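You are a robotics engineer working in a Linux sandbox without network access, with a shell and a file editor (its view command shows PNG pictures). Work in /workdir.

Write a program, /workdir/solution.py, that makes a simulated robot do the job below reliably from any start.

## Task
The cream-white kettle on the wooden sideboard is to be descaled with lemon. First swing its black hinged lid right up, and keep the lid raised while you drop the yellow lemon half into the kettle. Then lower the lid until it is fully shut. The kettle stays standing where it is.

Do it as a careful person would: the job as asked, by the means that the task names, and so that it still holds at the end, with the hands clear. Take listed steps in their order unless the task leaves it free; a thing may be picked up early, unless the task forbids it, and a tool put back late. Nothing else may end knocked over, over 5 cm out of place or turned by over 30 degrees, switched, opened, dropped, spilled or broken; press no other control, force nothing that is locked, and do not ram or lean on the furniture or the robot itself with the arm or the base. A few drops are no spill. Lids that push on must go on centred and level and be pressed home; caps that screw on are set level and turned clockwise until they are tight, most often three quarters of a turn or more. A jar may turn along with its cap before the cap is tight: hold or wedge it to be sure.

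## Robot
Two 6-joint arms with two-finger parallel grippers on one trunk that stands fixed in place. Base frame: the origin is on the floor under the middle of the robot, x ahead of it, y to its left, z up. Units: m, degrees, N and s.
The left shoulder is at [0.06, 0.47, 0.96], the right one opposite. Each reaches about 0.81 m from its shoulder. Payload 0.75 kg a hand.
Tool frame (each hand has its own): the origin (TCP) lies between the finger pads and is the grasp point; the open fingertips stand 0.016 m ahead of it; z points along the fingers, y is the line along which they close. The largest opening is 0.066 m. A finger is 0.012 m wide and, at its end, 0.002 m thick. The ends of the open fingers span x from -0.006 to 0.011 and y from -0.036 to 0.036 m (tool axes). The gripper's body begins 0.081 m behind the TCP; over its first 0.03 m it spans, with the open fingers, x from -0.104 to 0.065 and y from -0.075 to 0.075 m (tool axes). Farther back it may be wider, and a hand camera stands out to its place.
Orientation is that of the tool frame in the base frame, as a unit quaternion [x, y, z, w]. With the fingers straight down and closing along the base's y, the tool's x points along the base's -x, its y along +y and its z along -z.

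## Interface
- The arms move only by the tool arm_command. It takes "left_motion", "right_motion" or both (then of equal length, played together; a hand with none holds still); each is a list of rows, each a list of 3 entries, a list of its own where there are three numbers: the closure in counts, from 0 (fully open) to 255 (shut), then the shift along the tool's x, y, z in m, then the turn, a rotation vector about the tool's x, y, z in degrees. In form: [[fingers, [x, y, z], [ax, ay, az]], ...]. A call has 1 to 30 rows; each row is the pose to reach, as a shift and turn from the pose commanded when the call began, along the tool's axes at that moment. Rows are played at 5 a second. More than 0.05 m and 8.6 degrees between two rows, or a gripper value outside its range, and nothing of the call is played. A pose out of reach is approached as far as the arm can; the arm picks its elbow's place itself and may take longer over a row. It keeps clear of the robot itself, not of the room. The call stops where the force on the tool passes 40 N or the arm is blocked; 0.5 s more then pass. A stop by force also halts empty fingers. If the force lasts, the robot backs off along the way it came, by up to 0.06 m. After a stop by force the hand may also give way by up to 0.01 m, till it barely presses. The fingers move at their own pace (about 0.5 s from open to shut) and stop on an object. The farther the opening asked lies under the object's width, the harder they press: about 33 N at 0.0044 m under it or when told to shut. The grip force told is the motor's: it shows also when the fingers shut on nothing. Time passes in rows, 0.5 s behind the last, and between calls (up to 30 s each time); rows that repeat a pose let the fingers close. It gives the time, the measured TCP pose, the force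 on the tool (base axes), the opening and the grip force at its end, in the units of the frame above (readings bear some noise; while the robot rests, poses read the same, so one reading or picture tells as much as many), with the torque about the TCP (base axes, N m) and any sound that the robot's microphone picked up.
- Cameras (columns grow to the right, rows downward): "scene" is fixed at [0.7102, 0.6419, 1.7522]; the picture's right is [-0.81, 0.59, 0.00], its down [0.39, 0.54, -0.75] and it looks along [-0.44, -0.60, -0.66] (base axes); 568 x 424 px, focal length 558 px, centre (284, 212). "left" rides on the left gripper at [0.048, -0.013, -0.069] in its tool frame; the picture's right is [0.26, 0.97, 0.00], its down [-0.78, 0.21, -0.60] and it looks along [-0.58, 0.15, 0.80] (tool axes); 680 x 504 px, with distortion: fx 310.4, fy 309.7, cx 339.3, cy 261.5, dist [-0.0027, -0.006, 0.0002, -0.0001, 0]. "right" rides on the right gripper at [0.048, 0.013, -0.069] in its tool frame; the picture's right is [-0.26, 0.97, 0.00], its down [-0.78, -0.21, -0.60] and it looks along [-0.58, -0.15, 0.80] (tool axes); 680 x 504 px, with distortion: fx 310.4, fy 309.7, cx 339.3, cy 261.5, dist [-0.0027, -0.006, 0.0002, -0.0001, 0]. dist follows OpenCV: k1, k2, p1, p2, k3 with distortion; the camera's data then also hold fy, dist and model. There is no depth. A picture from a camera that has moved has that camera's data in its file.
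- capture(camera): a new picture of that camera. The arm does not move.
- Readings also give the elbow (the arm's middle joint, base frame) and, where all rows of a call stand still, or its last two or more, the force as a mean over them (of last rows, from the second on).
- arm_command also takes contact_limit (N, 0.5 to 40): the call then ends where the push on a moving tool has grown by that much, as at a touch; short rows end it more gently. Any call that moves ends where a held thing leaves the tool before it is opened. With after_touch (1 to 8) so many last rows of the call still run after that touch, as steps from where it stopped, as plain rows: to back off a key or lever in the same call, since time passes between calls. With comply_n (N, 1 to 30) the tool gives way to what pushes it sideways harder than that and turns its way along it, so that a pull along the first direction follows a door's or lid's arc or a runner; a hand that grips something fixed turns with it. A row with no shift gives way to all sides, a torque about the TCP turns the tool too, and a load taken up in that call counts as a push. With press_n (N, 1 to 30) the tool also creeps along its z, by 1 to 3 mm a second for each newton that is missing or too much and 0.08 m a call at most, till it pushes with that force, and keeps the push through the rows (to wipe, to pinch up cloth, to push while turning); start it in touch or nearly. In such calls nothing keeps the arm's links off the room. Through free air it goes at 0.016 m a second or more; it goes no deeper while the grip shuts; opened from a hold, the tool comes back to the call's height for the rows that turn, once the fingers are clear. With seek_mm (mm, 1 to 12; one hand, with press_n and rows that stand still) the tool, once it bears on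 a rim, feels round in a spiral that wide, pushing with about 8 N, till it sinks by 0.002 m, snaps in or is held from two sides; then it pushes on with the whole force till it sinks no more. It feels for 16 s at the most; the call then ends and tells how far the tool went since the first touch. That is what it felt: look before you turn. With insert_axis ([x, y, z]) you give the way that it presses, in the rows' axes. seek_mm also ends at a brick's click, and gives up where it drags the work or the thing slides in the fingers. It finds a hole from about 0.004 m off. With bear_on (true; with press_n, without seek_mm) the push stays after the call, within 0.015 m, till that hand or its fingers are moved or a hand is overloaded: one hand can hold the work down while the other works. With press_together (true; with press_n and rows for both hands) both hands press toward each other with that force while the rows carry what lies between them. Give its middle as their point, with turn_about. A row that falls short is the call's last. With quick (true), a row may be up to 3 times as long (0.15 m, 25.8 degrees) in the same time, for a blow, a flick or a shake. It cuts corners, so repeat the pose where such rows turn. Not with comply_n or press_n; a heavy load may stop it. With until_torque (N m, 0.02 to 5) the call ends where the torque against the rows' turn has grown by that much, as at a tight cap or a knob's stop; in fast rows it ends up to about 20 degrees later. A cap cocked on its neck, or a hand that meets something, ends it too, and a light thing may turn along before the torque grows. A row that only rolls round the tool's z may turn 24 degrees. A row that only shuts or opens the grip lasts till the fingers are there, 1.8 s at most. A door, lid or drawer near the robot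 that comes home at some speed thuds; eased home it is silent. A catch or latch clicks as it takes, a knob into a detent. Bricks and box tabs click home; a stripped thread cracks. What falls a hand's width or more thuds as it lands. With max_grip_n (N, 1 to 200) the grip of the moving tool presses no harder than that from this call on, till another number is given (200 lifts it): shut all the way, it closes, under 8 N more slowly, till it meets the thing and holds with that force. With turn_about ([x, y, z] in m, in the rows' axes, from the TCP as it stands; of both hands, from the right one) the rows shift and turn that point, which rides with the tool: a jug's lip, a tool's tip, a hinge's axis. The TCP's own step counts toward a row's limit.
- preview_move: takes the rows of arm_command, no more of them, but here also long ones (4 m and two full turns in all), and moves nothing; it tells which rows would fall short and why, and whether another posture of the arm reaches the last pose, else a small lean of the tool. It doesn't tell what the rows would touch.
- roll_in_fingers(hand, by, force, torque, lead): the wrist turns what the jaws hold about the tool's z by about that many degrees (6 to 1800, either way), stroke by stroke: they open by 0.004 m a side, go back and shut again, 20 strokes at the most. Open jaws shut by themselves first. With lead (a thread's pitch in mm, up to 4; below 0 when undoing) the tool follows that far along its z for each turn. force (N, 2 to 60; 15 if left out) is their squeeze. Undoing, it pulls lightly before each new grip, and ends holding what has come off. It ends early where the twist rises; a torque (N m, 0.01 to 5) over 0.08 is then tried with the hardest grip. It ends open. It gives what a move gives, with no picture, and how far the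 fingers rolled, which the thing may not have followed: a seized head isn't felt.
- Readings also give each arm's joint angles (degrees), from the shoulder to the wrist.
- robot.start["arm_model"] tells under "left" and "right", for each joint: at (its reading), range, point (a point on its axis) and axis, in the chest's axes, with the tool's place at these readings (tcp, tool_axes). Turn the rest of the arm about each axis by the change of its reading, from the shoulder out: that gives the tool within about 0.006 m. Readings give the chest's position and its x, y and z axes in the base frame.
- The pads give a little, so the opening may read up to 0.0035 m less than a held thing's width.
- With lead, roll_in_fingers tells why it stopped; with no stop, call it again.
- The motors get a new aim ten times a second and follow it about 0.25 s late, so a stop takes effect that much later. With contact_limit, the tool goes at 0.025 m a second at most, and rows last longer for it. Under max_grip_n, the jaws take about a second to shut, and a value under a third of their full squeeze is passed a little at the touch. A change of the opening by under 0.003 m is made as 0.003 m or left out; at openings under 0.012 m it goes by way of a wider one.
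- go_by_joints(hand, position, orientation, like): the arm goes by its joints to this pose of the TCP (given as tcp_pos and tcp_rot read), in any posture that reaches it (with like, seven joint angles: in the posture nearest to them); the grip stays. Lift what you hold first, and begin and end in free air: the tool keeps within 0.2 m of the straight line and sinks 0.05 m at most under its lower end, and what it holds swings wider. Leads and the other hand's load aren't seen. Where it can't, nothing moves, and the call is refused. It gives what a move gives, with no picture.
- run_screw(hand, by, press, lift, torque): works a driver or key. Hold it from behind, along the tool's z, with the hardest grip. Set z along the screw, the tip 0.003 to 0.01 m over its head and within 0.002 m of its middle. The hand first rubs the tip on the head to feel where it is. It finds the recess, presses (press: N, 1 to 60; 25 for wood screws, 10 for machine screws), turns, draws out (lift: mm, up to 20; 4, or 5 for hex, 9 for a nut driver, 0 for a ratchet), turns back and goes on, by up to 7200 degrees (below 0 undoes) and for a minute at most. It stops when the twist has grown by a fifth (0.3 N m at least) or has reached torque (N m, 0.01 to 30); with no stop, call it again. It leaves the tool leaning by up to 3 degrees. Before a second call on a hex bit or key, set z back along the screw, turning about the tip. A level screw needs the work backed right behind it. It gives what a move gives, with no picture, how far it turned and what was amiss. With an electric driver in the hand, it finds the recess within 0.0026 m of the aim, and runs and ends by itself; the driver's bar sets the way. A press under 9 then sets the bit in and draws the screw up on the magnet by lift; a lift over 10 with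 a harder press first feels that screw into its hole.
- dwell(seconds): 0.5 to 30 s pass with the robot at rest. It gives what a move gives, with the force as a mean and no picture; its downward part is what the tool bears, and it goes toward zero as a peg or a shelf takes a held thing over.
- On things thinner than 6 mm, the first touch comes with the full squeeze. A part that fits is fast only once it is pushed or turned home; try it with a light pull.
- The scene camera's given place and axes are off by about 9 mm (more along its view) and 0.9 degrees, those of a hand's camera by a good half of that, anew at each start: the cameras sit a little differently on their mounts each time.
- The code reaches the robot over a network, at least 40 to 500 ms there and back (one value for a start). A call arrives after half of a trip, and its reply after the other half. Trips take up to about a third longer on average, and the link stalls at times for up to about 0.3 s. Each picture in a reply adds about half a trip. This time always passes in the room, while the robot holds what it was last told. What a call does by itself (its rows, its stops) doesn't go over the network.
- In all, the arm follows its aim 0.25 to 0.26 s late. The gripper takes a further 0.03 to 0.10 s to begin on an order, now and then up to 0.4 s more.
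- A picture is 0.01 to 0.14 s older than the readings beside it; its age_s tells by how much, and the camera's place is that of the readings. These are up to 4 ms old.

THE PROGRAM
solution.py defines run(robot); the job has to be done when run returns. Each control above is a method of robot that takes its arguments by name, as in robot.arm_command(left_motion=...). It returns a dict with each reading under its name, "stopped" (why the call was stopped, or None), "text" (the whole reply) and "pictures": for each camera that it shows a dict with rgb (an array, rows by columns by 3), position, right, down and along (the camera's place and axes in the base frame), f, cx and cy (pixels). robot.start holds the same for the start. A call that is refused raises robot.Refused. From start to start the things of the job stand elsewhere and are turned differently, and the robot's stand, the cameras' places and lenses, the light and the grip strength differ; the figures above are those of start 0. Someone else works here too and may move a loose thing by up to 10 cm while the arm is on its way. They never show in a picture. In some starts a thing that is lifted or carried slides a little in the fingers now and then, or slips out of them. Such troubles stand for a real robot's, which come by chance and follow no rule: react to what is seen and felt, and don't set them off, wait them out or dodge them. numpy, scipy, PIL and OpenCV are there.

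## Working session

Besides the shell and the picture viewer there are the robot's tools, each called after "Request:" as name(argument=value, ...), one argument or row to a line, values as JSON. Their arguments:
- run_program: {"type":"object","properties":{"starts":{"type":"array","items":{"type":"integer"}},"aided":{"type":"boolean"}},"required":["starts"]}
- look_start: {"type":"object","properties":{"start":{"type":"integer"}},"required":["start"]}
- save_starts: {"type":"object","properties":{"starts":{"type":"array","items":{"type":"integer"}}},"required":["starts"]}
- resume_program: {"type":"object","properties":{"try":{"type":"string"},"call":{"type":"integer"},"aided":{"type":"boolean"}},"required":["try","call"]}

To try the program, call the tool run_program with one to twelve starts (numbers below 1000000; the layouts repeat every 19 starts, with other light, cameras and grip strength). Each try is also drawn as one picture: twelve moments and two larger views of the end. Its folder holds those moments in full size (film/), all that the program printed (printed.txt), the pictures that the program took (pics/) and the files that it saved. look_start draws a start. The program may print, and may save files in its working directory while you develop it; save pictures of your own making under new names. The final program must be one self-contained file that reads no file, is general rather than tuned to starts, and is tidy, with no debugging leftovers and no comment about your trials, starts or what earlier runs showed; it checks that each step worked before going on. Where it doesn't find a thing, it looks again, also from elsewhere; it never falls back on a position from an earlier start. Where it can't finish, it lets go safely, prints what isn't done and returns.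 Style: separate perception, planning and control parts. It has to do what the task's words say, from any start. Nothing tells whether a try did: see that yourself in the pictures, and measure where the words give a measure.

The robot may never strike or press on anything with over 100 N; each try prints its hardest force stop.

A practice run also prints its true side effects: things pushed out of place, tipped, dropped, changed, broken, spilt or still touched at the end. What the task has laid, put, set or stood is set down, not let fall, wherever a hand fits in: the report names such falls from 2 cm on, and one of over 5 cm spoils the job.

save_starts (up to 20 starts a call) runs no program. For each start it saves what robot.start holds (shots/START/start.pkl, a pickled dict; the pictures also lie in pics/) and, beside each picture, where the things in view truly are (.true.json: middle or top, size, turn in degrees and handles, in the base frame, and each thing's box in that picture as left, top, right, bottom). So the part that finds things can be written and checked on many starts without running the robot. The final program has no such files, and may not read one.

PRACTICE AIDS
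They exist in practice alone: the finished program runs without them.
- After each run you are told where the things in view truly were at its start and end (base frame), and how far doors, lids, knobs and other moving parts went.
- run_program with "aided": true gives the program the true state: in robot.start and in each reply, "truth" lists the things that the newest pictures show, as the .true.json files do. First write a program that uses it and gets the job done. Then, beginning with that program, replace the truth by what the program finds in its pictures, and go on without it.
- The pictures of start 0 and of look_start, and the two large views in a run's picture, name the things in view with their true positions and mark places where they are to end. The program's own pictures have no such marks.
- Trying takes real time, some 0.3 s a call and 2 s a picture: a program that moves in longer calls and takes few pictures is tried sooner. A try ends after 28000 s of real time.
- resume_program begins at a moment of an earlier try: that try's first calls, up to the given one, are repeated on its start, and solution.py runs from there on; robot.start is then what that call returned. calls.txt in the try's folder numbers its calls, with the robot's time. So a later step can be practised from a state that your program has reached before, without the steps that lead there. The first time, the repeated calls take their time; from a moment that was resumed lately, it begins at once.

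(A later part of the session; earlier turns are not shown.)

View /tmp/m.png

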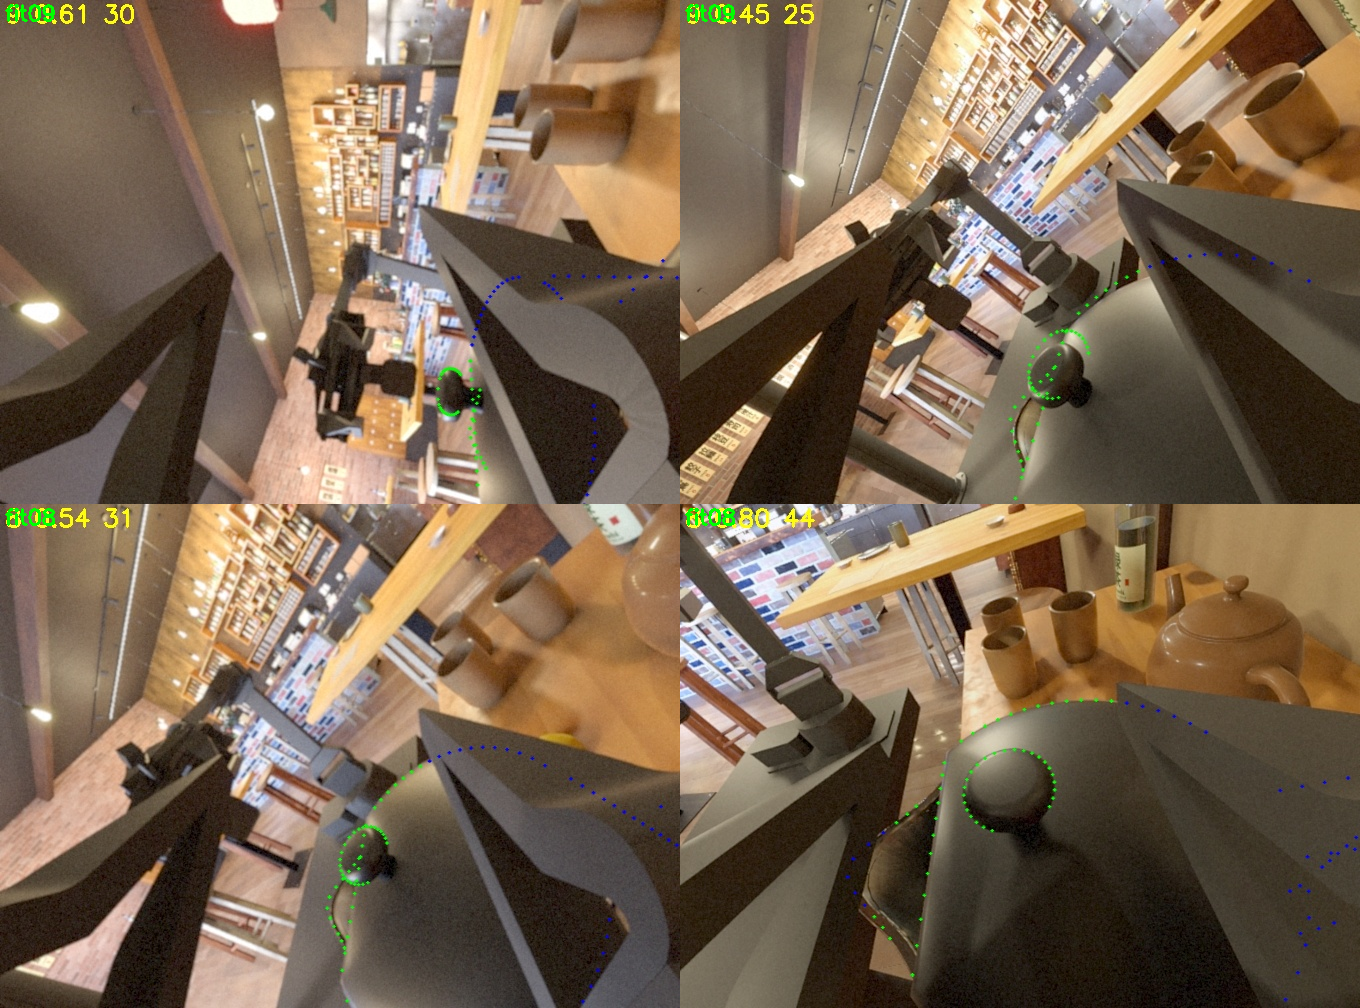

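```bash
cd /workdir && wc -l src/*.py && cat src/1_geometry.py src/2_perception.py
```

```text
  171 src/1_geometry.py
  430 src/2_perception.py
  206 src/3_planning.py
  206 src/4_control.py
  493 src/5_task.py
 1506 total
"""Descale the kettle: one hand holds the lid up by its knob, the other drops the lemon half in.

Poses are 4 x 4 matrices, lengths metres, angles degrees. The kettle's frame stands on the
sideboard under the middle of the body, with x toward the hinge and the handle, and z up.
"""
from collections import namedtuple
from contextlib import suppress
from itertools import islice, product

import cv2
import numpy as np
from scipy.optimize import least_squares
from scipy.spatial.distance import cdist
from scipy.spatial.transform import Rotation

# ----------------------------------------------------------------------------------------------
# Geometry: the things, the hand and the arm
# ----------------------------------------------------------------------------------------------

X, Y, Z = np.eye(3)

TOP_HEIGHT = 0.9
RIM_RADIUS, RIM_HEIGHT = 0.0564, 0.1945
LID_RADIUS, LID_HEIGHT, LID_FRONT = 0.0561, 0.199, -0.0398
HINGE = np.array([0.0625, 0.0, 0.199])
KNOB = np.array([-0.0111, 0.0, 0.2217])
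SPOUT = np.array([-0.063, 0.0, 0.199])
LID_AJAR, LID_OPEN = 2.9, 82.0  # Ajar, the lid rests on its catch.
LEMON_RADIUS = 0.029

OPENING = 0.066
TIP_AHEAD = 0.016
UPPER_ARM, FOREARM, HAND_LENGTH, UPPER_ARM_BEND = 0.30585, 0.3, 0.1997, 11.227
SHOULDER = {"left": np.array([0.06, 0.47, 0.96]), "right": np.array([0.06, -0.47, 0.96])}
SENSE = {"left": -1.0, "right": 1.0}
JOINT_LOW = np.array([-175.0, -104.0, 2.0, -175.0, -105.0, -175.0])
JOINT_HIGH = np.array([175.0, 70.0, 178.0, 175.0, 126.0, 175.0])


def unit(v):
    return v / np.maximum(np.linalg.norm(v, axis=-1, keepdims=True), 1e-12)


def dot(a, b):
    return (a * b).sum(-1)


def ring(degrees):
    """Level unit vectors at these bearings."""
    a = np.radians(degrees)
    return np.stack([np.cos(a), np.sin(a), 0 * a], -1)


def bearing(v):
    return np.degrees(np.arctan2(v[1], v[0]))


def wrap(degrees):
    return (degrees + 180) % 360 - 180


def turn(vector):
    """The rotation matrix of a rotation vector."""
    return cv2.Rodrigues(np.radians(np.asarray(vector, float)))[0]


def turn_of(matrix):
    return Rotation.from_matrix(matrix[:3, :3]).as_rotvec(degrees=True)


def pose(axes=np.eye(3), place=(0, 0, 0)):
    result = np.eye(4)
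    result[:3, :3], result[:3, 3] = axes, place
    return result


def inverse(a):
    return pose(a[:3, :3].T, -a[:3, :3].T @ a[:3, 3])


def carry(a, points):
    return points @ a[:3, :3].T + a[:3, 3]


def shifted(a, shift):
    return pose(a[:3, :3], a[:3, 3] + shift)


def turned_about(point, vector):
    axes = turn(vector)
    return pose(axes, point - axes @ point)


def between(a, b, share):
    axes = a[:3, :3] @ turn(share * turn_of(inverse(a) @ b))
    return pose(axes, a[:3, 3] + share * (b[:3, 3] - a[:3, 3]))


def gap(a, b):
    """The distance and the angle between two poses."""
    return np.linalg.norm(a[:3, 3] - b[:3, 3]), np.linalg.norm(turn_of(inverse(a) @ b))


def pointing(heading, dip, roll=0.0):
    """Tool axes for fingers that point along a heading and dip; with no roll the camera is on top."""
    return turn(heading * Z) @ turn((90 + dip) * Y) @ turn((180 + roll) * Z)


def lid_swing(angle):
    return turned_about(HINGE, angle * Y)


def body_radius(height):
    return np.minimum(0.0813 - 0.108 * height, 0.078)


def rim_curve(degrees):
    """Points of the rim, and how far each belongs to the spout."""
    spout = np.exp(-np.abs(wrap(degrees - 180) / 14.7) ** 1.5)[:, None]
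    return ring(degrees) * (RIM_RADIUS + 0.0188 * spout) + (RIM_HEIGHT + 0.0036 * spout) * Z, spout[:, 0]


def handle_curve():
    far, top, bottom, bend = 0.1243, 0.1784, 0.0396, 0.0322
    arc = np.radians(np.linspace(10, 80, 5))
    x = np.r_[np.linspace(0.072, far - bend, 4), far - bend + bend * np.sin(arc), np.full(10, far),
              far - bend + bend * np.cos(arc), far - bend, 0.086]
    z = np.r_[np.full(4, top), top - bend + bend * np.cos(arc), np.linspace(top - bend, bottom + bend, 10),
              bottom + bend - bend * np.sin(arc), bottom, bottom]
    return np.stack([x, 0 * x, z], 1)


def tool_pose(side, joints):
    waist, shoulder, elbow, forearm_roll, wrist, roll = joints
    sense = SENSE[side]
    base = turn(sense * waist * Z)
    upper = base @ turn((shoulder + UPPER_ARM_BEND) * Y)
    lower = base @ turn((shoulder + elbow) * Y)
    hand = lower @ turn(sense * forearm_roll * Z) @ turn(wrist * Y) @ turn(sense * roll * Z)
    return pose(hand, SHOULDER[side] + UPPER_ARM * upper[:, 2] + FOREARM * lower[:, 2] + HAND_LENGTH * hand[:, 2])


def wrist_place(tool):
    return tool[:3, 3] - HAND_LENGTH * tool[:3, 2]


def stretch(side, tool):
    return np.linalg.norm(wrist_place(tool) - SHOULDER[side])


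def joints_for(side, tool, flipped=False):
    """The joint angles for a tool pose, elbow up, with the wrist bent one way or the other.

    A pose out of reach gives the nearly stretched arm that points at it.
    """
    to_wrist = wrist_place(tool) - SHOULDER[side]
    span = np.clip(np.linalg.norm(to_wrist), 0.05, UPPER_ARM + FOREARM - 0.002)
    bend = np.degrees(np.arccos((span ** 2 - UPPER_ARM ** 2 - FOREARM ** 2) / (2 * UPPER_ARM * FOREARM)))
    lift = np.degrees(np.arccos((span ** 2 + UPPER_ARM ** 2 - FOREARM ** 2) / (2 * UPPER_ARM * span)))
    lean = np.degrees(np.arctan2(np.hypot(*to_wrist[:2]), to_wrist[2])) - lift
    waist = bearing(to_wrist)
    hand = (turn(waist * Z) @ turn((lean + bend) * Y)).T @ tool[:3, :3]
    way = -1.0 if flipped else 1.0
    forearm_roll = bearing(way * hand[:2, 2])
    wrist = way * np.degrees(np.arccos(np.clip(hand[2, 2], -1, 1)))
    roll = bearing(way * hand[2, :2] * [-1, 1])
    sense = SENSE[side]
    return np.array([sense * waist, lean - UPPER_ARM_BEND, bend + UPPER_ARM_BEND,
                     sense * forearm_roll, wrist, sense * roll])


# ----------------------------------------------------------------------------------------------
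# Perception: outlines of known shapes are laid on the pictures' edges
# ----------------------------------------------------------------------------------------------

# The step in colour (red, green, blue) across an edge, from the thing outward.
DARK = (0.6, 0.3, 0.1)
CREAM = (-0.1, -0.3, -0.6)
YELLOW = (0.5, -1.3, 0.8)
FAINT = (0.0, 0.0, 0.0)

Outline = namedtuple("Outline", "points tangents outward step")
Fit = namedtuple("Fit", "camera support count")


class Picture:
    """A picture with its lens, its camera's given pose and a mask of what the fingers leave free."""

    def __init__(self, data):
        self.rgb = np.asarray(data["rgb"])[..., :3].astype(np.float32) / 255
        u, _, vt = np.linalg.svd(np.array([data["right"], data["down"], data["along"]], float).T)
        self.pose = pose(u @ vt, data["position"])
        self.focal = np.array([data["f"], data.get("fy", data["f"])], float)
        self.centre = np.array([data["cx"], data["cy"]], float)
        self.radial = np.asarray(data.get("dist", (0, 0)), float)[:2]
        self.tone = cv2.GaussianBlur(np.sqrt(self.rgb), (0, 0), 0.8)
        self.free = np.zeros(self.rgb.shape[:2], np.float32)
        self.free[4:-4, 4:-4] = 1

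    def bulge(self, flat):
        r2 = np.minimum(dot(flat, flat), 3)[..., None]
        return 1 + self.radial[0] * r2 + self.radial[1] * r2 ** 2

    def project(self, camera, points):
        local = (points - camera[:3, 3]) @ camera[:3, :3]
        flat = local[..., :2] / np.maximum(local[..., 2:], 1e-3)
        return flat * self.bulge(flat) * self.focal + self.centre

    def ray(self, camera, pixel):
        flat = (np.asarray(pixel, float) - self.centre) / self.focal
        return camera[:3, :3] @ unit(np.r_[flat / self.bulge(flat), 1.0])

    def trace(self, camera, outline):
        """The outline's pixels and their outward normals."""
        pixels = self.project(camera, outline.points)
        normals = unit(self.project(camera, outline.points + 1e-4 * outline.tangents) - pixels)[:, ::-1] * [1, -1]
        outward = self.project(camera, outline.points + 1e-4 * outline.outward) - pixels
        return pixels, normals * np.sign(dot(normals, outward))[:, None]

    def hide_fingers(self, mount, opening):
        for sign in (-1, 1):
            _, lower, upper = (self.project(mount, edge) for edge in finger_edges(opening, sign))
            ways = [unit(edge[-1] - edge[0]) for edge in (lower, upper)]
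            corners = np.array([lower[0] + 2000 * ways[0], lower[0] - 6 * ways[0],
                                upper[0] - 6 * ways[1], upper[0] + 2000 * ways[1]]).astype(np.int32)
            cv2.fillPoly(self.free, [corners], 0)
            cv2.polylines(self.free, [corners], True, 0, 12)


def sample(image, pixels):
    pixels = np.clip(pixels, -10, 2000).astype(np.float32)
    shape = pixels.shape[:-1]
    pixels = pixels.reshape(-1, shape[-1], 2)
    values = cv2.remap(image, pixels[..., 0], pixels[..., 1], cv2.INTER_LINEAR, borderMode=cv2.BORDER_REPLICATE)
    return values.reshape(shape + image.shape[2:])


def stroke(points, outward, step, keep=True):
    """A piece of outline along a run of points."""
    parts = (points, unit(np.gradient(points, axis=0)), np.broadcast_to(outward, points.shape),
             np.broadcast_to(step, points.shape))
    return Outline(*(part[np.broadcast_to(keep, len(points))] for part in parts))


def tube_stroke(line, radius, eye, toward, step, keep=True, inward=False):
    """The edge of a tube round a line as seen from the eye, on the side that `toward` names."""
    across = unit(np.cross(np.gradient(line, axis=0), eye - line))
    across *= np.sign(dot(across, toward))[:, None]
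    return stroke(line + radius * across, -across if inward else across, step, keep)


def joined(strokes):
    return Outline(*(np.vstack(parts) for parts in zip(*strokes)))


def kept(outline, keep):
    return Outline(*(part[keep] for part in outline))


def moved(outline, by):
    axes = by[:3, :3].T
    return Outline(carry(by, outline.points), outline.tangents @ axes, outline.outward @ axes, outline.step)


def finger_edges(opening, sign):
    """A finger's tip, lower inner and upper outer edge, in the tool frame."""
    top = np.array([0.0088, opening / 2 - 0.0002, TIP_AHEAD])
    bottom = top - 0.0097 * X
    back = np.linspace(0.003, 0.05, 24)[:, None]
    edges = (np.linspace(top, bottom, 8)[1:-1], bottom + back * [-0.351, 0.0945, -1],
             top + 0.002 * Y + 0.8 * back * [0.207, 0.414, -1])
    return [edge * [1, sign, 1] for edge in edges]


def finger_outline(_eye):
    return joined([stroke(edge, outward, DARK) for sign in (-1, 1)
                   for edge, outward in zip(finger_edges(OPENING, sign), (-sign * Y, -sign * Y, X + sign * Y))])


def unhidden(outline, eye):
    """The outline without what lies behind the kettle's body."""
    sight = outline.points[:, None] + unit(eye - outline.points)[:, None] * np.linspace(0.006, 0.25, 30)[:, None]
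    inside = np.hypot(sight[..., 0], sight[..., 1]) < body_radius(sight[..., 2]) - 0.002
    return kept(outline, ~(inside & (sight[..., 2] < RIM_HEIGHT)).any(1))


def body_outline(eye, lid_shut=False):
    """The kettle without its lid: sides, foot, rim, handle and water gauge."""
    heights = np.linspace(0.035, 0.185, 24)
    radii = body_radius(heights)
    grazing = (radii - 0.108 * (eye[2] - heights)) / np.hypot(*eye[:2])
    strokes = []
    for sign in (-1, 1):
        out = ring(bearing(eye) + sign * np.degrees(np.arccos(np.clip(grazing, -1, 1))))
        keep = (np.abs(grazing) < 0.95) & ((heights < 0.14) | (out[:, 0] > -0.5))
        strokes.append(stroke(out * radii[:, None] + heights[:, None] * Z, out, CREAM, keep))

    bearings = np.arange(-177.0, 180, 6)
    foot = 0.078 * ring(bearings) + 0.0162 * Z
    beside_switch = np.abs(bearings + 60) > 15
    strokes.append(stroke(foot, -Z, CREAM, (dot(ring(bearings), unit(eye - foot)) > 0.15) & beside_switch))

    bearings = np.arange(2.0, 360, 4)
    rim, spout = rim_curve(bearings)
    out = np.cross(unit(np.gradient(rim, axis=0)), Z)
    facing, beside_hinge = dot(out, unit(eye - rim)), np.abs(wrap(bearings)) > 21
    near = (facing > 0.15) & beside_hinge & (spout < 0.7)
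    far = ((facing < -0.1) | (spout > 0.7)) & beside_hinge & (spout > (0.1 if lid_shut else -1))
    strokes += [tube_stroke(rim, 0.002, eye, out, CREAM, near, inward=True),
                tube_stroke(rim, 0.002, eye, out, DARK, far)]

    handle = handle_curve()
    across = np.cross(unit(np.gradient(handle, axis=0)), unit(eye - handle))
    strokes += [tube_stroke(handle, 0.0108, eye, sign * across, DARK, dot(across, across) > 0.3) for sign in (-1, 1)]

    out = ring(-102.2)
    along = np.cross(Z, out)
    if dot(out, unit(eye - 0.07 * out - 0.09 * Z)) > 0.25:
        def gauge(sideways, height):
            return np.outer(body_radius(height) - 0.0009, out) + np.outer(sideways, along) + np.outer(height, Z)
        for sign, end in ((-1, 0.0333), (1, 0.1441)):
            strokes += [stroke(gauge(np.full(10, sign * 0.0123), np.linspace(0.042, 0.135, 10)), sign * along, DARK),
                        stroke(gauge(np.linspace(-0.007, 0.007, 3), np.full(3, end)), sign * Z, DARK)]
    return unhidden(joined(strokes), eye)


def lid_outline(eye, angle):
    """A lid that is shut or nearly so: its far edge, its straight front edge and the knob."""
    swing = lid_swing(angle)
    local = carry(inverse(swing), eye)
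    out = ring(np.arange(-129.0, 130, 6))
    edge = LID_RADIUS * out + [0.0009, 0, LID_HEIGHT]
    front = np.linspace([LID_FRONT, -0.035, LID_HEIGHT], [LID_FRONT, 0.035, LID_HEIGHT], 12)
    strokes = [tube_stroke(edge, 0.002, local, out, DARK, (out[:, 0] < 0.93) & (dot(out, local - edge) < 0)),
               tube_stroke(front, 0.002, local, -X, FAINT)]
    if local[2] > LID_HEIGHT:
        sideways = unit(np.cross(local - KNOB, Z))
        bearings = np.arange(-54.0, 235, 12)
        out = ring(bearings)[:, :2] @ [sideways, np.cross(sideways, unit(local - KNOB))]
        level = out * [1, 1, 0]
        cap = KNOB + 0.0067 * level / np.sqrt(dot(level, level) + 0.003)[:, None] + 0.005 * out
        strokes.append(stroke(cap, out, FAINT))
    return moved(joined(strokes), swing)


def covered_outline(eye):
    """What is seen of the kettle's body while the lid is down."""
    return body_outline(eye, lid_shut=True)


def shut_outline(eye, angle=0.0):
    return joined([covered_outline(eye), lid_outline(eye, angle)])


def ajar_outline(eye):
    return shut_outline(eye, LID_AJAR)


def lemon_outline(eye, up=Z):
    """The lemon half about the middle of its cut face, with its dome toward `up`."""
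    distance = np.linalg.norm(eye)
    sight = eye / distance
    circle = ring(np.arange(0.0, 360, 6))[:, :2]

    def round_about(axis):
        first = unit(np.cross(axis, [0.48, 0.6, 0.64]))
        return circle @ [first, np.cross(axis, first)]

    share = LEMON_RADIUS / distance
    dome = np.sqrt(1 - share ** 2) * round_about(sight) + share * sight
    cut = round_about(up)
    on_outline = (dot(cut, eye) > LEMON_RADIUS) == (dot(up, eye) > 0)
    return joined([stroke(LEMON_RADIUS * dome, dome, YELLOW, dot(dome, up) > 0),
                   stroke(LEMON_RADIUS * cut, cut, YELLOW, on_outline)])


def nearest_edges(picture, pixels, normals, step, reach):
    """For each pixel the offset of the best edge along its normal, and that edge's weight (0 to 1)."""
    offsets = np.arange(-reach - 1, reach + 1.01, 0.5)
    lines = pixels[:, None] + normals[:, None] * offsets[:, None]
    beside = normals[:, None, ::-1] * [1, -1]
    tones = sum(sample(picture.tone, lines + k * beside) for k in (-1, 0, 1)) / 3
    change, offsets = tones[:, 4:] - tones[:, :-4], offsets[2:-2]
    strength = np.where(step.any(1)[:, None], dot(change, step[:, None]), 2 * np.linalg.norm(change, axis=-1))
    best = np.clip((strength * np.exp(-0.6 * (offsets / reach) ** 2)).argmax(1), 1, len(offsets) - 2)
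    before, peak, after = (strength[np.arange(len(best)), best + k] for k in (-1, 0, 1))
    fraction = np.clip(0.5 * (before - after) / np.minimum(before - 2 * peak + after, -1e-6), -1, 1)
    return offsets[best] + 0.5 * fraction, np.clip((peak - 0.02) / 0.06, 0, 1)


def edge_scores(picture, camera, outline, shifts, blurred, width, full=0.1):
    """How well the outline lies on edges of the blurred picture, for each shift of the camera."""
    outline = kept(outline, outline.step.any(1))
    _, normals = picture.trace(camera, outline)
    pixels = picture.project(camera, outline.points - shifts[:, None])
    change = sample(blurred, pixels + width * normals) - sample(blurred, pixels - width * normals)
    return (np.tanh(dot(change, outline.step) / full) * sample(picture.free, pixels)).mean(1)


def grid(*axes):
    return np.stack(np.meshgrid(*axes), -1).reshape(-1, len(axes))


def search_outline(picture, camera, shape, middle, sideways, depth, steps=25, full=0.1):
    """Shift the camera across and along its line of sight to where the shape fits best."""
    sight = middle - camera[:3, 3]
    first = unit(np.cross(sight, camera[:3, 1]))
    across = np.linspace(-sideways, sideways, steps)
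    along = np.unique(np.linspace(-depth, depth, 9))
    shifts = grid(across, across, along) @ [first, unit(np.cross(sight, first)), unit(sight)]
    width = max(1.5, sideways / steps * picture.focal[0] / np.linalg.norm(sight))
    blurred = cv2.GaussianBlur(picture.tone, (0, 0), width)
    scores = edge_scores(picture, camera, shape(camera[:3, 3]), shifts, blurred, width, full)
    return shifted(camera, shifts[scores.argmax()])


def fit_outline(picture, camera, shape, pivot, loose, reaches):
    """Refine the camera's pose in the shape's frame. `loose` is the doubt about its place and axes."""
    doubt = np.repeat(loose, 3)
    change = np.zeros(6)

    def varied(by):
        return shifted(turned_about(pivot, (by * doubt)[3:]) @ camera, (by * doubt)[:3])

    def matches(reach):
        outline = shape(varied(change)[:3, 3])
        outline = kept(outline, sample(picture.free, picture.project(varied(change), outline.points)) > 0.5)
        if len(outline.points) < 10:
            return None
        pixels, normals = picture.trace(varied(change), outline)
        return (outline.points, pixels, normals) + nearest_edges(picture, pixels, normals, outline.step, reach)

    for reach in reaches:
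        found = matches(reach)
        if found is None:
            return Fit(camera, 0.0, 0)
        points, pixels, normals, offsets, weights = found

        def misfit(by):
            miss = dot(picture.project(varied(by), points) - pixels, normals) - offsets
            return np.r_[0.6 * weights * np.sign(miss) * np.sqrt(np.log1p((miss / max(0.7, reach / 6)) ** 2)), by]

        change = least_squares(misfit, change + 1e-3, max_nfev=15).x
    found = matches(4)
    if found is None:
        return Fit(camera, 0.0, 0)
    on_edge = (np.abs(found[3]) < 1.5) & (found[4] > 0.3)
    return Fit(varied(change), on_edge.mean(), on_edge.sum())


def merit(fit):
    """Outline points that lie on an edge count for a fit, the others against it."""
    return fit.count * (1.7 - 0.7 / max(fit.support, 0.01))


def find_mount(views, given):
    """The hand camera's true pose in the tool frame, from the open fingers in some of its pictures.

    The brightest of each pixel is taken, so that the dark fingers stand out all round.
    """
    picture = Picture(views[0])
    picture.tone = np.max([Picture(view).tone for view in views], axis=0)
    tips = TIP_AHEAD * Z

    def contrast(mount):
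        return edge_scores(picture, mount, finger_outline(None), np.zeros((1, 3)), picture.tone, 2.0, full=0.3)[0]

    mounts = []
    for nearer in np.linspace(-0.015, 0.015, 11):
        start = shifted(given, nearer * unit(tips - given[:3, 3]))
        start = search_outline(picture, start, finger_outline, tips, 0.016, 0.0, steps=33, full=0.3)
        mounts.append(fit_outline(picture, start, finger_outline, start[:3, 3], (0.005, 0.5), (8, 5, 3, 2)).camera)
    return max(mounts, key=contrast)


def find_kettle(picture, viewpoint):
    """The pose of the shut kettle anywhere on the sideboard, and the share of its outline seen."""
    def best_near(place, yaw, spread, steps, width, blurred):
        kettle = pose(turn(yaw * Z), place)
        camera = inverse(kettle) @ viewpoint
        shifts = grid(*[np.linspace(-spread, spread, steps)] * 2, [0.0])
        scores = edge_scores(picture, camera, shut_outline(camera[:3, 3]), -shifts @ kettle[:3, :3], blurred, width)
        return scores.max(), tuple(place + shifts[scores.argmax()])

    coarse, fine = (cv2.GaussianBlur(picture.tone, (0, 0), width) for width in (3.0, 1.2))
    blocks = grid(np.arange(0.27, 0.76, 0.12), np.arange(-0.42, 0.43, 0.12), [TOP_HEIGHT])
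    rough = sorted(max(best_near(block, yaw, 0.055, 12, 3.0, coarse) for yaw in range(0, 360, 45)) for block in blocks)
    fits = []
    for yaw in range(0, 360, 10):
        _, place = max(best_near(np.array(place), yaw, 0.02, 11, 1.5, fine) for _, place in rough[-2:])
        camera = inverse(pose(turn(yaw * Z), place)) @ viewpoint
        fits.append(fit_outline(picture, camera, shut_outline, 0.1 * Z, (0.02, 3.0), (5, 3, 3, 2)))
    fit = max(fits, key=merit)
    seen = viewpoint @ inverse(fit.camera)
    place = on_level(viewpoint[:3, 3], carry(seen, 0.1 * Z) - viewpoint[:3, 3], TOP_HEIGHT + 0.1)
    place = (place + carry(seen, 0.1 * Z)) / 2
    return pose(turn(bearing(seen[:, 0]) * Z), [*place[:2], TOP_HEIGHT]), fit.support if fit.count > 80 else 0.0


def on_level(eye, ray, height):
    return eye + ray * (height - eye[2]) / min(ray[2], -1e-6)


def fit_kettle(picture, camera, shape, doubt, turns=(0, -6, 6)):
    """A hand camera's pose in the kettle's frame, from a guess that may be off by `doubt` and by one of the turns."""
    middle = 0.17 * Z
    starts = [camera] + [search_outline(picture, pose(turn(yaw * Z)) @ camera, shape, middle, doubt, doubt / 2)
                         for yaw in turns]
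    fits = [fit_outline(picture, start, shape, middle, (0.02, 3.0), (14, 10, 6, 4, 3, 3)) for start in starts]
    return max(fits, key=lambda fit: merit(fit) - min(15, gap(fit.camera, camera)[1]))


def lid_gap(picture, camera):
    """The angle of a lid that is shut or nearly so, measured against the body alone."""
    camera = fit_outline(picture, camera, covered_outline, 0.17 * Z, (0.02, 3.0), (6, 4, 3)).camera

    def on_edges(angle):
        outline = lid_outline(camera[:3, 3], angle)
        pixels, normals = picture.trace(camera, outline)
        offsets, weights = nearest_edges(picture, pixels, normals, outline.step, 3)
        return np.mean(sample(picture.free, pixels) * weights * np.exp(-(offsets / 1.5) ** 2))

    return max(np.arange(-3.0, 10, 0.25), key=on_edges)


def yellow_mask(picture):
    hue, saturation, value = cv2.split(cv2.cvtColor(cv2.GaussianBlur(picture.rgb, (0, 0), 1.0), cv2.COLOR_RGB2HSV))
    return ((hue > 35) & (hue < 68) & (saturation > 0.6) & (value > 0.15)).astype(np.uint8)


def lemon_places(picture, camera):
    """Where yellow, round patches of the lemon's size lie on the sideboard; the likeliest first."""
    mask = cv2.morphologyEx(yellow_mask(picture), cv2.MORPH_OPEN, np.ones((3, 3)))
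    eye, found = camera[:3, 3], []
    for contour in cv2.findContours(mask, cv2.RETR_EXTERNAL, cv2.CHAIN_APPROX_SIMPLE)[0]:
        moments = cv2.moments(cv2.convexHull(contour))
        if moments["m00"] < 60:
            continue
        ray = picture.ray(camera, np.array([moments["m10"], moments["m01"]]) / moments["m00"])
        place = on_level(eye, ray, TOP_HEIGHT + 0.008)
        radius = LEMON_RADIUS * picture.focal[0] / np.linalg.norm(place - eye)
        expected = np.pi * radius ** 2 * (1 - ray[2]) / 2 / dot(ray, camera[:3, 2]) ** 3
        size = moments["m00"] / expected
        solid = cv2.contourArea(contour) / moments["m00"]
        if 0.3 < size < 1.8 and solid > 0.6 and 0.2 < place[0] < 0.85 and abs(place[1]) < 0.75:
            found.append((abs(np.log(size)) + 1 - solid, (*place[:2], TOP_HEIGHT)))
    return [np.array(place) for _, place in sorted(found)]


def fit_lemon(picture, camera, place):
    """The point at which to pinch the lemon, whichever way up it lies, and the share of its outline seen."""
    found = []
    for up, height in ((Z, 0.0), (-Z, LEMON_RADIUS)):
        def shape(eye):
            return lemon_outline(eye, up)

        start = search_outline(picture, shifted(camera, -place - height * Z), shape, 0.01 * up, 0.015, 0.03, steps=15)
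        fit = fit_outline(picture, start, shape, np.zeros(3), (0.02, 0.01), (10, 6, 4, 3))
        foot = camera[:3, 3] - fit.camera[:3, 3] - height * Z
        support = fit.support if fit.count >= 20 else 0.0
        found.append((support - 8 * abs(foot[2] - TOP_HEIGHT), support, foot + 0.6 * height * Z))
    _, support, point = max(found, key=lambda f: f[0])
    return point, support


class ArmModel:
    """Ties an arm's joint readings to where its tool is in the room, from sightings of the kettle."""

    DOUBT = np.r_[0.015, 0.015, 0.003, 0.5, 0.5, 1.5, np.full(6, 2.0)]

    def __init__(self, side):
        self.side = side
        self.base, self.offsets, self.sightings = np.eye(4), np.zeros(6), []

    def tool(self, joints):
        return self.base @ tool_pose(self.side, joints + self.offsets)

    def joints(self, tool, flipped):
        return joints_for(self.side, inverse(self.base) @ tool, flipped) - self.offsets

    def spare_reach(self, tool):
        return UPPER_ARM + FOREARM - stretch(self.side, inverse(self.base) @ tool)

    def add_sighting(self, joints, tool, landmark):
        """Refit the model. It is made truest for the newest sightings, each at its landmark."""
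        def adopt(scaled):
            values = scaled * self.DOUBT
            self.base, self.offsets = shifted(turned_about(landmark, values[3:6]), values[:3]), values[6:]

        def misfit(scaled):
            adopt(scaled)
            parts = [scaled]
            for age, (reading, seen, point) in enumerate(self.sightings):
                error = self.tool(reading) @ inverse(seen)
                parts += [(carry(error, point) - point) / (0.0006 + 0.0007 * age), turn_of(error) / (0.7 + 0.2 * age)]
            return np.concatenate(parts)

        self.sightings.insert(0, (joints, tool, landmark))
        adopt(least_squares(misfit, np.full(12, 1e-3)).x)
```

```bash
cd /workdir && cat src/3_planning.py src/4_control.py
```

```text
# ----------------------------------------------------------------------------------------------
# Planning: hands and kettle are sets of balls (x, y, z, radius); the least strained pose is chosen
# ----------------------------------------------------------------------------------------------

LEMON_IN_HAND = np.array([0.004, 0.0, TIP_AHEAD])
LEMON_HOVER = 0.13
FINGER_EDGE = np.array([-0.004, 0.0, 0.007])
DROP_POINT = np.array([-0.006, 0.0, RIM_HEIGHT + 0.035])


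def balls(points, radius):
    return np.c_[points, np.broadcast_to(radius, len(points))]


def placed(at, some_balls):
    return balls(carry(at, some_balls[:, :3]), some_balls[:, 3])


def clearance(a, b):
    return (cdist(a[:, :3], b[:, :3]) - a[:, 3:] - b[:, 3]).min()


def palm_balls():
    """The gripper behind its fingers: the rail, the camera above it, the housing below it and the wrist."""
    pairs = np.array([(0.008, 0.064, -0.086, 0.016), (-0.01, 0.064, -0.086, 0.016), (0.0, 0.03, -0.088, 0.022),
                      (0.052, 0.013, -0.078, 0.018), (-0.095, 0.009, -0.111, 0.014), (-0.078, 0.009, -0.12, 0.014)])
    middle = [(-0.045, 0.0, -0.118, 0.025), (0.0, 0.0, -0.14, 0.035), (0.0, 0.0, -0.19, 0.04)]
    return np.vstack([pairs, pairs * [1, -1, 1, 1], middle])


def hand_balls(opening):
    finger = np.array([(0.004, 0.003, 0.01, 0.006), (0.002, 0.007, -0.012, 0.012),
                       (-0.002, 0.011, -0.036, 0.019), (-0.004, 0.014, -0.06, 0.024)]) + [0, opening / 2, 0, 0]
    return np.vstack([finger, finger * [1, -1, 1, 1], palm_balls()])


def kettle_balls():
    """The body with its rim, handle and switch."""
    bearings = np.arange(0.0, 360, 15)
    wall = [balls((body_radius(height) - 0.02) * ring(bearings) + height * Z, 0.02)
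            for height in np.linspace(0.02, 0.175, 9)]
    switch = [(0.055, -0.097, 0.022, 0.025)]
    return np.vstack(wall + [balls(rim_curve(bearings)[0], 0.003), balls(handle_curve(), 0.012), switch])


def lid_balls(angle):
    lid = np.vstack([radius * ring(np.arange(0.0, 360, 15)) + LID_HEIGHT * Z for radius in (0.025, LID_RADIUS - 0.003)])
    lid[:, 0] = np.maximum(lid[:, 0], LID_FRONT + 0.003)
    return placed(lid_swing(angle), balls(lid, 0.005))


def shortfall(value, wanted):
    """Zero while the value is as large as wanted, one where nothing is left of it."""
    return max(0.0, 1 - value / wanted) ** 2


def strain(model, tool, flipped):
    """Grows as a pose nears the end of the arm's reach, a joint's limit or the straight wrist; 1 is at it."""
    joints = model.joints(tool, flipped)
    travel_left = np.minimum(joints - JOINT_LOW, JOINT_HIGH - joints).min()
    return (shortfall(model.spare_reach(tool) - 0.002, 0.015) + shortfall(travel_left - 3, 12)
            + shortfall(abs(joints[4]) - 8, 15))


def joint_torques(model, joints, force, couple):
    """The torques with which the joints exert a force at the TCP and a couple."""
    tool = model.tool(joints)
    return np.array([dot(force, (near - tool)[:3, 3]) + dot(couple, np.radians(turn_of(near @ inverse(tool))))
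                     for near in map(model.tool, joints + np.degrees(1e-4) * np.eye(6))]) / 1e-4


def holding(point, in_hand, heading, dip, roll=0.0):
    """The tool pose that has this point at a place between its fingers."""
    axes = pointing(heading, dip, roll)
    return pose(axes, point - axes @ in_hand)


def stood_off(tool, back, up):
    """The tool pose drawn back level, against the way it points, and raised."""
    return shifted(tool, up * Z - back * ring(bearing(tool[:, 2])))


def knob_in_hand(dip):
    """Where the knob sits between the pads: as deep as the fingers' lower edges allow over the lid."""
    return np.array([np.interp(dip, (6, 12), (0.002, 0.0035)), 0.0, np.interp(dip, (6, 12), (0.008, 0.004))])


def plan_knob_grip(model, kettle, top, wrist_ways):
    """A grip on the knob, from the side, that can follow the lid up to `top` and then leaves the mouth free.

    The outstretched arm is kept turned toward the middle, away from what stands to the sides.
    Gives the tool pose in the frame of the shut kettle, and the way the wrist is bent for it.
    """
    palm, body = palm_balls(), kettle_balls()
    over_mouth = balls(DROP_POINT + np.outer([0.0, 0.04, 0.08], Z), 0.04)
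    swings = [lid_swing(angle) for angle in np.linspace(0, top - 2, 5)]

    def cost(grip, dip, flipped):
        tools = [kettle @ swing @ grip for swing in swings]
        outward = sum(shortfall(SENSE[model.side] * bearing(wrist_place(tool) - SHOULDER[model.side]) - 23, 6)
                      for tool in tools)
        room = min(clearance(placed(swing @ grip, palm), body) for swing in swings)
        free = clearance(placed(lid_swing(LID_OPEN) @ grip, palm), over_mouth)
        return (10 * max(strain(model, tool, flipped) for tool in tools) + 3 * shortfall(dip - 3, 8)
                + 20 * shortfall(room, 0.022) + 2 * shortfall(free, 0.06) + 25 * outward
                + 2 * shortfall(model.spare_reach(tools[0]), 0.06) + 0.3 * (grip[0, 2] ** 2 + grip[2, 2] ** 2))

    options = []
    for flank, skew, dip, flipped in product((-90, 90), range(-40, 41, 2), (6, 8, 10, 12, 15), wrist_ways):
        grip = holding(KNOB, knob_in_hand(dip), flank + skew, dip)
        if model.spare_reach(kettle @ grip) > -0.05:
            options.append((cost(grip, dip, flipped), grip, flipped))
    return min(options, key=lambda option: option[0], default=(0, None, None))[1:]


def plan_hold_down(model, kettle, obstacles):
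    """The tool pose that lays the lower edge of the shut fingers across the spout, clear of the lid."""
    palm, point = palm_balls(), carry(kettle, SPOUT)
    outward = bearing(point - SHOULDER[model.side])

    def cost(tool, skew, dip):
        tools = (tool, stood_off(tool, 0.04, 0.04))
        return (10 * max(strain(model, t, False) for t in tools) + ((dip - 22) / 15) ** 2
                + (wrap(bearing(tool[:, 2]) - outward) / 90) ** 2 + (skew / 120) ** 2
                + 10 * shortfall(min(clearance(placed(t, palm), obstacles) for t in tools), 0.025))

    options = []
    for skew, dip in product(range(-100, 101, 5), (20, 25, 30)):
        tool = holding(point, FINGER_EDGE, bearing(kettle[:, 0]) + skew, dip)
        options.append((cost(tool, skew, dip), tool))
    return min(options, key=lambda option: option[0])[1]


def knob_approach(side, kettle, grip, share, back, up):
    """A pose on the way to the knob, turned by a share of the angle to the arm's own direction."""
    tool, knob = kettle @ grip, carry(kettle, KNOB)
    swing = share * wrap(bearing(knob - SHOULDER[side]) - bearing(tool[:, 2]))
    return turned_about(knob, swing * Z) @ stood_off(tool, back, up)


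def plan_drop(model, kettle, obstacles, coming_from):
    """The tool pose that holds the lemon over the mouth, with the jaws level and the camera looking in."""
    hand = hand_balls(OPENING)
    point = carry(kettle, DROP_POINT)
    outward = bearing(point - SHOULDER[model.side])

    def cost(tool, dip, roll):
        tools = (tool, drop_approach(tool))
        twist = model.joints(tool, False)[5] - model.joints(coming_from, False)[5]
        return (10 * max(strain(model, t, False) for t in tools) + ((dip - 40) / 40) ** 2 + (roll / 25) ** 2
                + (twist / 250) ** 2
                + 10 * shortfall(min(clearance(placed(t, hand), obstacles) for t in tools), 0.025))

    options = []
    for skew, dip, roll in product(range(-50, 51, 5), range(20, 56, 5), (-10, 0, 10)):
        tool = holding(point, LEMON_IN_HAND - 0.01 * Z, outward + skew, dip, roll)
        options.append((cost(tool, dip, roll), tool))
    return min(options, key=lambda option: option[0])[1]


def drop_approach(drop):
    return stood_off(drop, 0.07, 0.03)


def pinching(point, axes):
    """The tool pose whose fingertips come down to the point's level on both sides of it."""
    return pose(axes, point - axes @ LEMON_IN_HAND + 0.005 * abs(axes[2, 0]) * Z)


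def plan_lemon_grip(model, point, kettle, obstacles):
    """The tool pose for taking the lemon from above. The jaws close across the sideboard, where there is room."""
    hand = hand_balls(OPENING)
    inward = -90.0 * np.sign(point[1] - kettle[1, 3])

    def cost(tool, skew, dip):
        tools = [shifted(tool, height * Z) for height in np.linspace(0, LEMON_HOVER, 4)]
        return (10 * max(strain(model, t, False) for t in tools[:3]) + (skew / 60) ** 2 + ((dip - 100) / 30) ** 2
                + 10 * shortfall(min(clearance(placed(t, hand), obstacles) for t in tools), 0.025))

    options = []
    for skew, dip in product(range(-120, 121, 10), (50, 60, 70, 80, 90, 95, 100)):
        tool = pinching(point, pointing(inward + skew, dip))
        options.append((cost(tool, skew, dip), tool))
    return min(options, key=lambda option: option[0])[1]


def plan_route(model, start, end, obstacles):
    """Joint waypoints from start to end, with a detour where the direct way passes too near to something."""
    hand = np.vstack([hand_balls(OPENING), [*LEMON_IN_HAND, LEMON_RADIUS]])
    middle = model.tool((start + end) / 2)
    away = ring(bearing(middle[:3, 3] - obstacles[:, :3].mean(0)))

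    def cost(via):
        steps = np.vstack([np.linspace(start, via, 8)[2:], np.linspace(via, end, 8)[1:-2]])
        room = min(clearance(placed(model.tool(joints), hand), obstacles) for joints in steps)
        return 10 * shortfall(room, 0.04) + np.linalg.norm(via - (start + end) / 2) / 100

    detours = [model.joints(shifted(middle, out * away + up * Z), False) for out, up in product((0, 0.04, 0.08), repeat=2)]
    return [min([(start + end) / 2] + detours, key=cost), end]


def lookout(waist):
    """Joint angles that hold the hand high and drawn in, with its camera on the sideboard."""
    return np.array([waist, -35.0, 85.0, 0.0, 112.0, 0.0])


# ----------------------------------------------------------------------------------------------
# Control: joint paths with the joints' sag and friction made up for
# ----------------------------------------------------------------------------------------------

# The most that the tool moves (m) and turns (degrees) in one row.
ROW_LIMIT, BRISK, STEADY, GENTLE = (0.046, 8.0), (0.03, 6.0), (0.015, 4.0), (0.005, 2.5)
OPEN, SHUT = 0, 255
MOVING_JOINTS = [0, 1, 3, 4, 5, 6]
STIFFNESS = np.array([3.0, 4.6, 4.0, 2.0, 1.5, 0.18])  # N m for each degree that a joint is off its aim.


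class Setback(Exception):
    """A step did not work."""


class Link:
    """The way to the robot. It keeps the newest readings and all sounds."""

    def __init__(self, robot):
        self.robot, self.readings, self.sounds = robot, dict(robot.start), []

    def call(self, name, **arguments):
        try:
            reply = getattr(self.robot, name)(**arguments)
        except self.robot.Refused as refusal:
            raise Setback(f"{name} was refused: {refusal}") from refusal
        self.readings.update(reply)
        if reply.get("heard"):
            self.sounds.append(str(reply["heard"]))
        return reply

    def capture(self, camera):
        return self.call("capture", camera=camera)["pictures"][camera]

    def heard(self, sound):
        return any(sound in text for text in self.sounds)


class Arm:
    """One arm and its camera. A joint comes to rest at: command + sag - play * the way it last moved."""

    def __init__(self, link, side):
        self.link, self.side, self.model = link, side, ArmModel(side)
        self.closure = OPEN
        self.home = self.aim = self.command = self.joints
        self.sag, self.way = np.zeros(6), np.zeros(6)
        self.play = np.array([0.3, 0.9, 0.5, 0.4, 0.3, 0.2])
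        self.way_out = []
        self.finger_views = [link.readings["pictures"][side]]
        self.mount = self.given_mount = inverse(self.tool) @ Picture(self.finger_views[0]).pose

    @property
    def joints(self):
        return np.array(self.link.readings[f"{self.side}_joint angles"], float)[MOVING_JOINTS]

    @property
    def width(self):
        return self.link.readings[f"{self.side}_grip_width"]

    def holds(self, narrowest, widest):
        return self.closure == SHUT and narrowest < self.width < widest

    @property
    def tool(self):
        return self.model.tool(self.joints)

    @property
    def flipped(self):
        return self.joints[4] < 0

    def look(self):
        """A picture of the hand's camera, and the camera's pose in the room."""
        data = self.link.capture(self.side)
        if self.closure == OPEN and len(self.finger_views) < 5:
            self.finger_views.append(data)
            self.mount = find_mount(self.finger_views, self.given_mount)
        picture = Picture(data)
        picture.hide_fingers(self.mount, self.width)
        if self.closure == SHUT:
            picture.free *= 1 - cv2.dilate(yellow_mask(picture), np.ones((15, 15)))
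        return picture, self.tool @ self.mount

    def spaced(self, first, waypoints, pace):
        """The joint waypoints with as many more between them as the pace needs."""
        path = []
        for last in waypoints:
            count = 1
            while True:
                steps = np.linspace(first, last, count + 1)
                tools = [tool_pose(self.side, joints) for joints in steps]
                excess = max(np.max(np.divide(gap(a, b), pace)) for a, b in zip(tools, tools[1:]))
                if excess <= 1:
                    break
                count = max(count + 1, int(count * excess))
            path += list(steps[1:])
            first = last
        return path

    def send(self, commands, **options):
        commands = self.spaced(self.command, commands, ROW_LIMIT)
        for first in range(0, len(commands), 20):
            batch = commands[first:first + 20]
            origin = inverse(tool_pose(self.side, self.command))
            steps = [origin @ tool_pose(self.side, joints) for joints in batch]
            rows = [[self.closure, step[:3, 3].tolist(), turn_of(step).tolist()] for step in steps]
            reply = self.link.call("arm_command", **{f"{self.side}_motion": rows}, **options)
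            if reply["stopped"]:
                self.aim = self.command = self.joints
                raise Setback(f"the {self.side} arm was stopped: {reply['stopped']}")
            self.command = batch[-1]

    def follow(self, waypoints, pace, free=True):
        """Pass the joint waypoints. A move through free air also corrects the sag and the play."""
        first = expected = self.joints if free else self.aim
        last_way, command, commands = self.way, self.command, []
        for joints in self.spaced(first, np.clip(waypoints, JOINT_LOW + 2, JOINT_HIGH - 2), pace):
            moves = np.abs(joints - expected) > 0.08
            self.way = np.where(moves, np.sign(joints - expected), self.way)
            expected = np.where(moves, joints, expected)
            command = np.where(moves, joints - self.sag + self.way * self.play, command)
            commands.append(command)
        self.aim = expected
        self.send(commands + [command])
        if free:
            surprise = np.where(expected != first, self.joints - expected, 0)
            turned_back = (self.way * last_way < 0) & (np.abs(expected - first).max() < 6)
            self.sag = self.sag + np.where(turned_back, surprise / 2, surprise)
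            self.play = np.clip(self.play - turned_back * self.way * surprise / 2, 0, 2)

    def swing(self, *tools, pace=BRISK):
        """Go through these poses by the joints' shortest ways."""
        self.follow([self.model.joints(tool, self.flipped) for tool in tools], pace)

    def line(self, tool, pace=STEADY, free=True):
        count = int(np.max(np.divide(gap(self.tool, tool), BRISK))) + 1
        tools = [between(self.tool, tool, (k + 1) / count) for k in range(count)]
        self.follow([self.model.joints(step, self.flipped) for step in tools], pace, free)

    def ease_to(self, tool, via, within):
        """Come to a pose from `via`, and again till it is met: the friction acts alike each time. Gives the miss."""
        for attempt in range(6):
            if attempt:
                self.line(via, GENTLE, free=False)
            self.line(tool, GENTLE)
            miss, twist = gap(self.tool, tool)
            note("ease", (self.tool - tool)[:3, 3] * 1000, twist)
            if max(miss, twist / 1000) < within * (1 + 0.25 * attempt):
                break
        return miss

    def push(self, force, couple):
        """Load what the hand holds: each joint is aimed beyond its place, past its friction, for its share."""
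        torques = joint_torques(self.model, self.aim, force, couple)
        self.way = np.sign(torques)
        self.send([self.aim - self.sag + self.way * self.play + torques / STIFFNESS] * 2)

    def relax(self):
        """Stay where the hand has got to, without load."""
        self.aim = self.joints
        self.push(np.zeros(3), np.zeros(3))

    def learn_play(self):
        """Rock every joint a little, upward and back."""
        rest = self.joints
        for share in (0.5, 1.0, 0.5, 0.0):
            self.follow([rest + share * np.array([2.0, -3.0, -3.0, 4.0, 4.0, 4.0])], STEADY)

    def back_out(self):
        """Leave a tight place by the poses that were noted on the way in."""
        while self.way_out:
            self.line(self.way_out[-1])
            self.way_out.pop()

    def parked(self):
        """Joint angles that hold the hand high and drawn in, with the wrist left as it is."""
        return np.r_[lookout(25.0)[:3], self.joints[3:]]

    def bend_wrist(self, flipped, waist):
        """Draw the arm in high over the room's things, and bend the wrist the wanted way."""
        if flipped == self.flipped:
            return
        upright, over = np.array([waist, -30, 85, 0, 60, 0.0]), np.array([waist, -30, 85, -120, -50, -60.0])
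        self.follow([upright if flipped else over], BRISK)
        joints = over if flipped else upright
        tool = tool_pose(self.side, joints)
        self.link.call("go_by_joints", hand=self.side, position=tool[:3, 3].tolist(),
                       orientation=Rotation.from_matrix(tool[:3, :3]).as_quat().tolist(),
                       like=np.insert(joints, 2, 0.0).tolist())
        self.aim, self.command = self.joints, joints
        if flipped != self.flipped:
            raise Setback(f"the {self.side} wrist did not turn over")

    def go_home(self):
        """Return to the pose of the start, where the arm is out of the scene camera's view."""
        if np.abs(self.joints - self.home).max() > 5:
            self.bend_wrist(False, 25.0)
            self.follow([lookout(25.0), self.home], BRISK)

    def grip(self, closure, **options):
        self.closure = closure
        self.send([self.command] * 4, **options)

    def release(self):
        if self.closure != OPEN:
            self.grip(OPEN)
```

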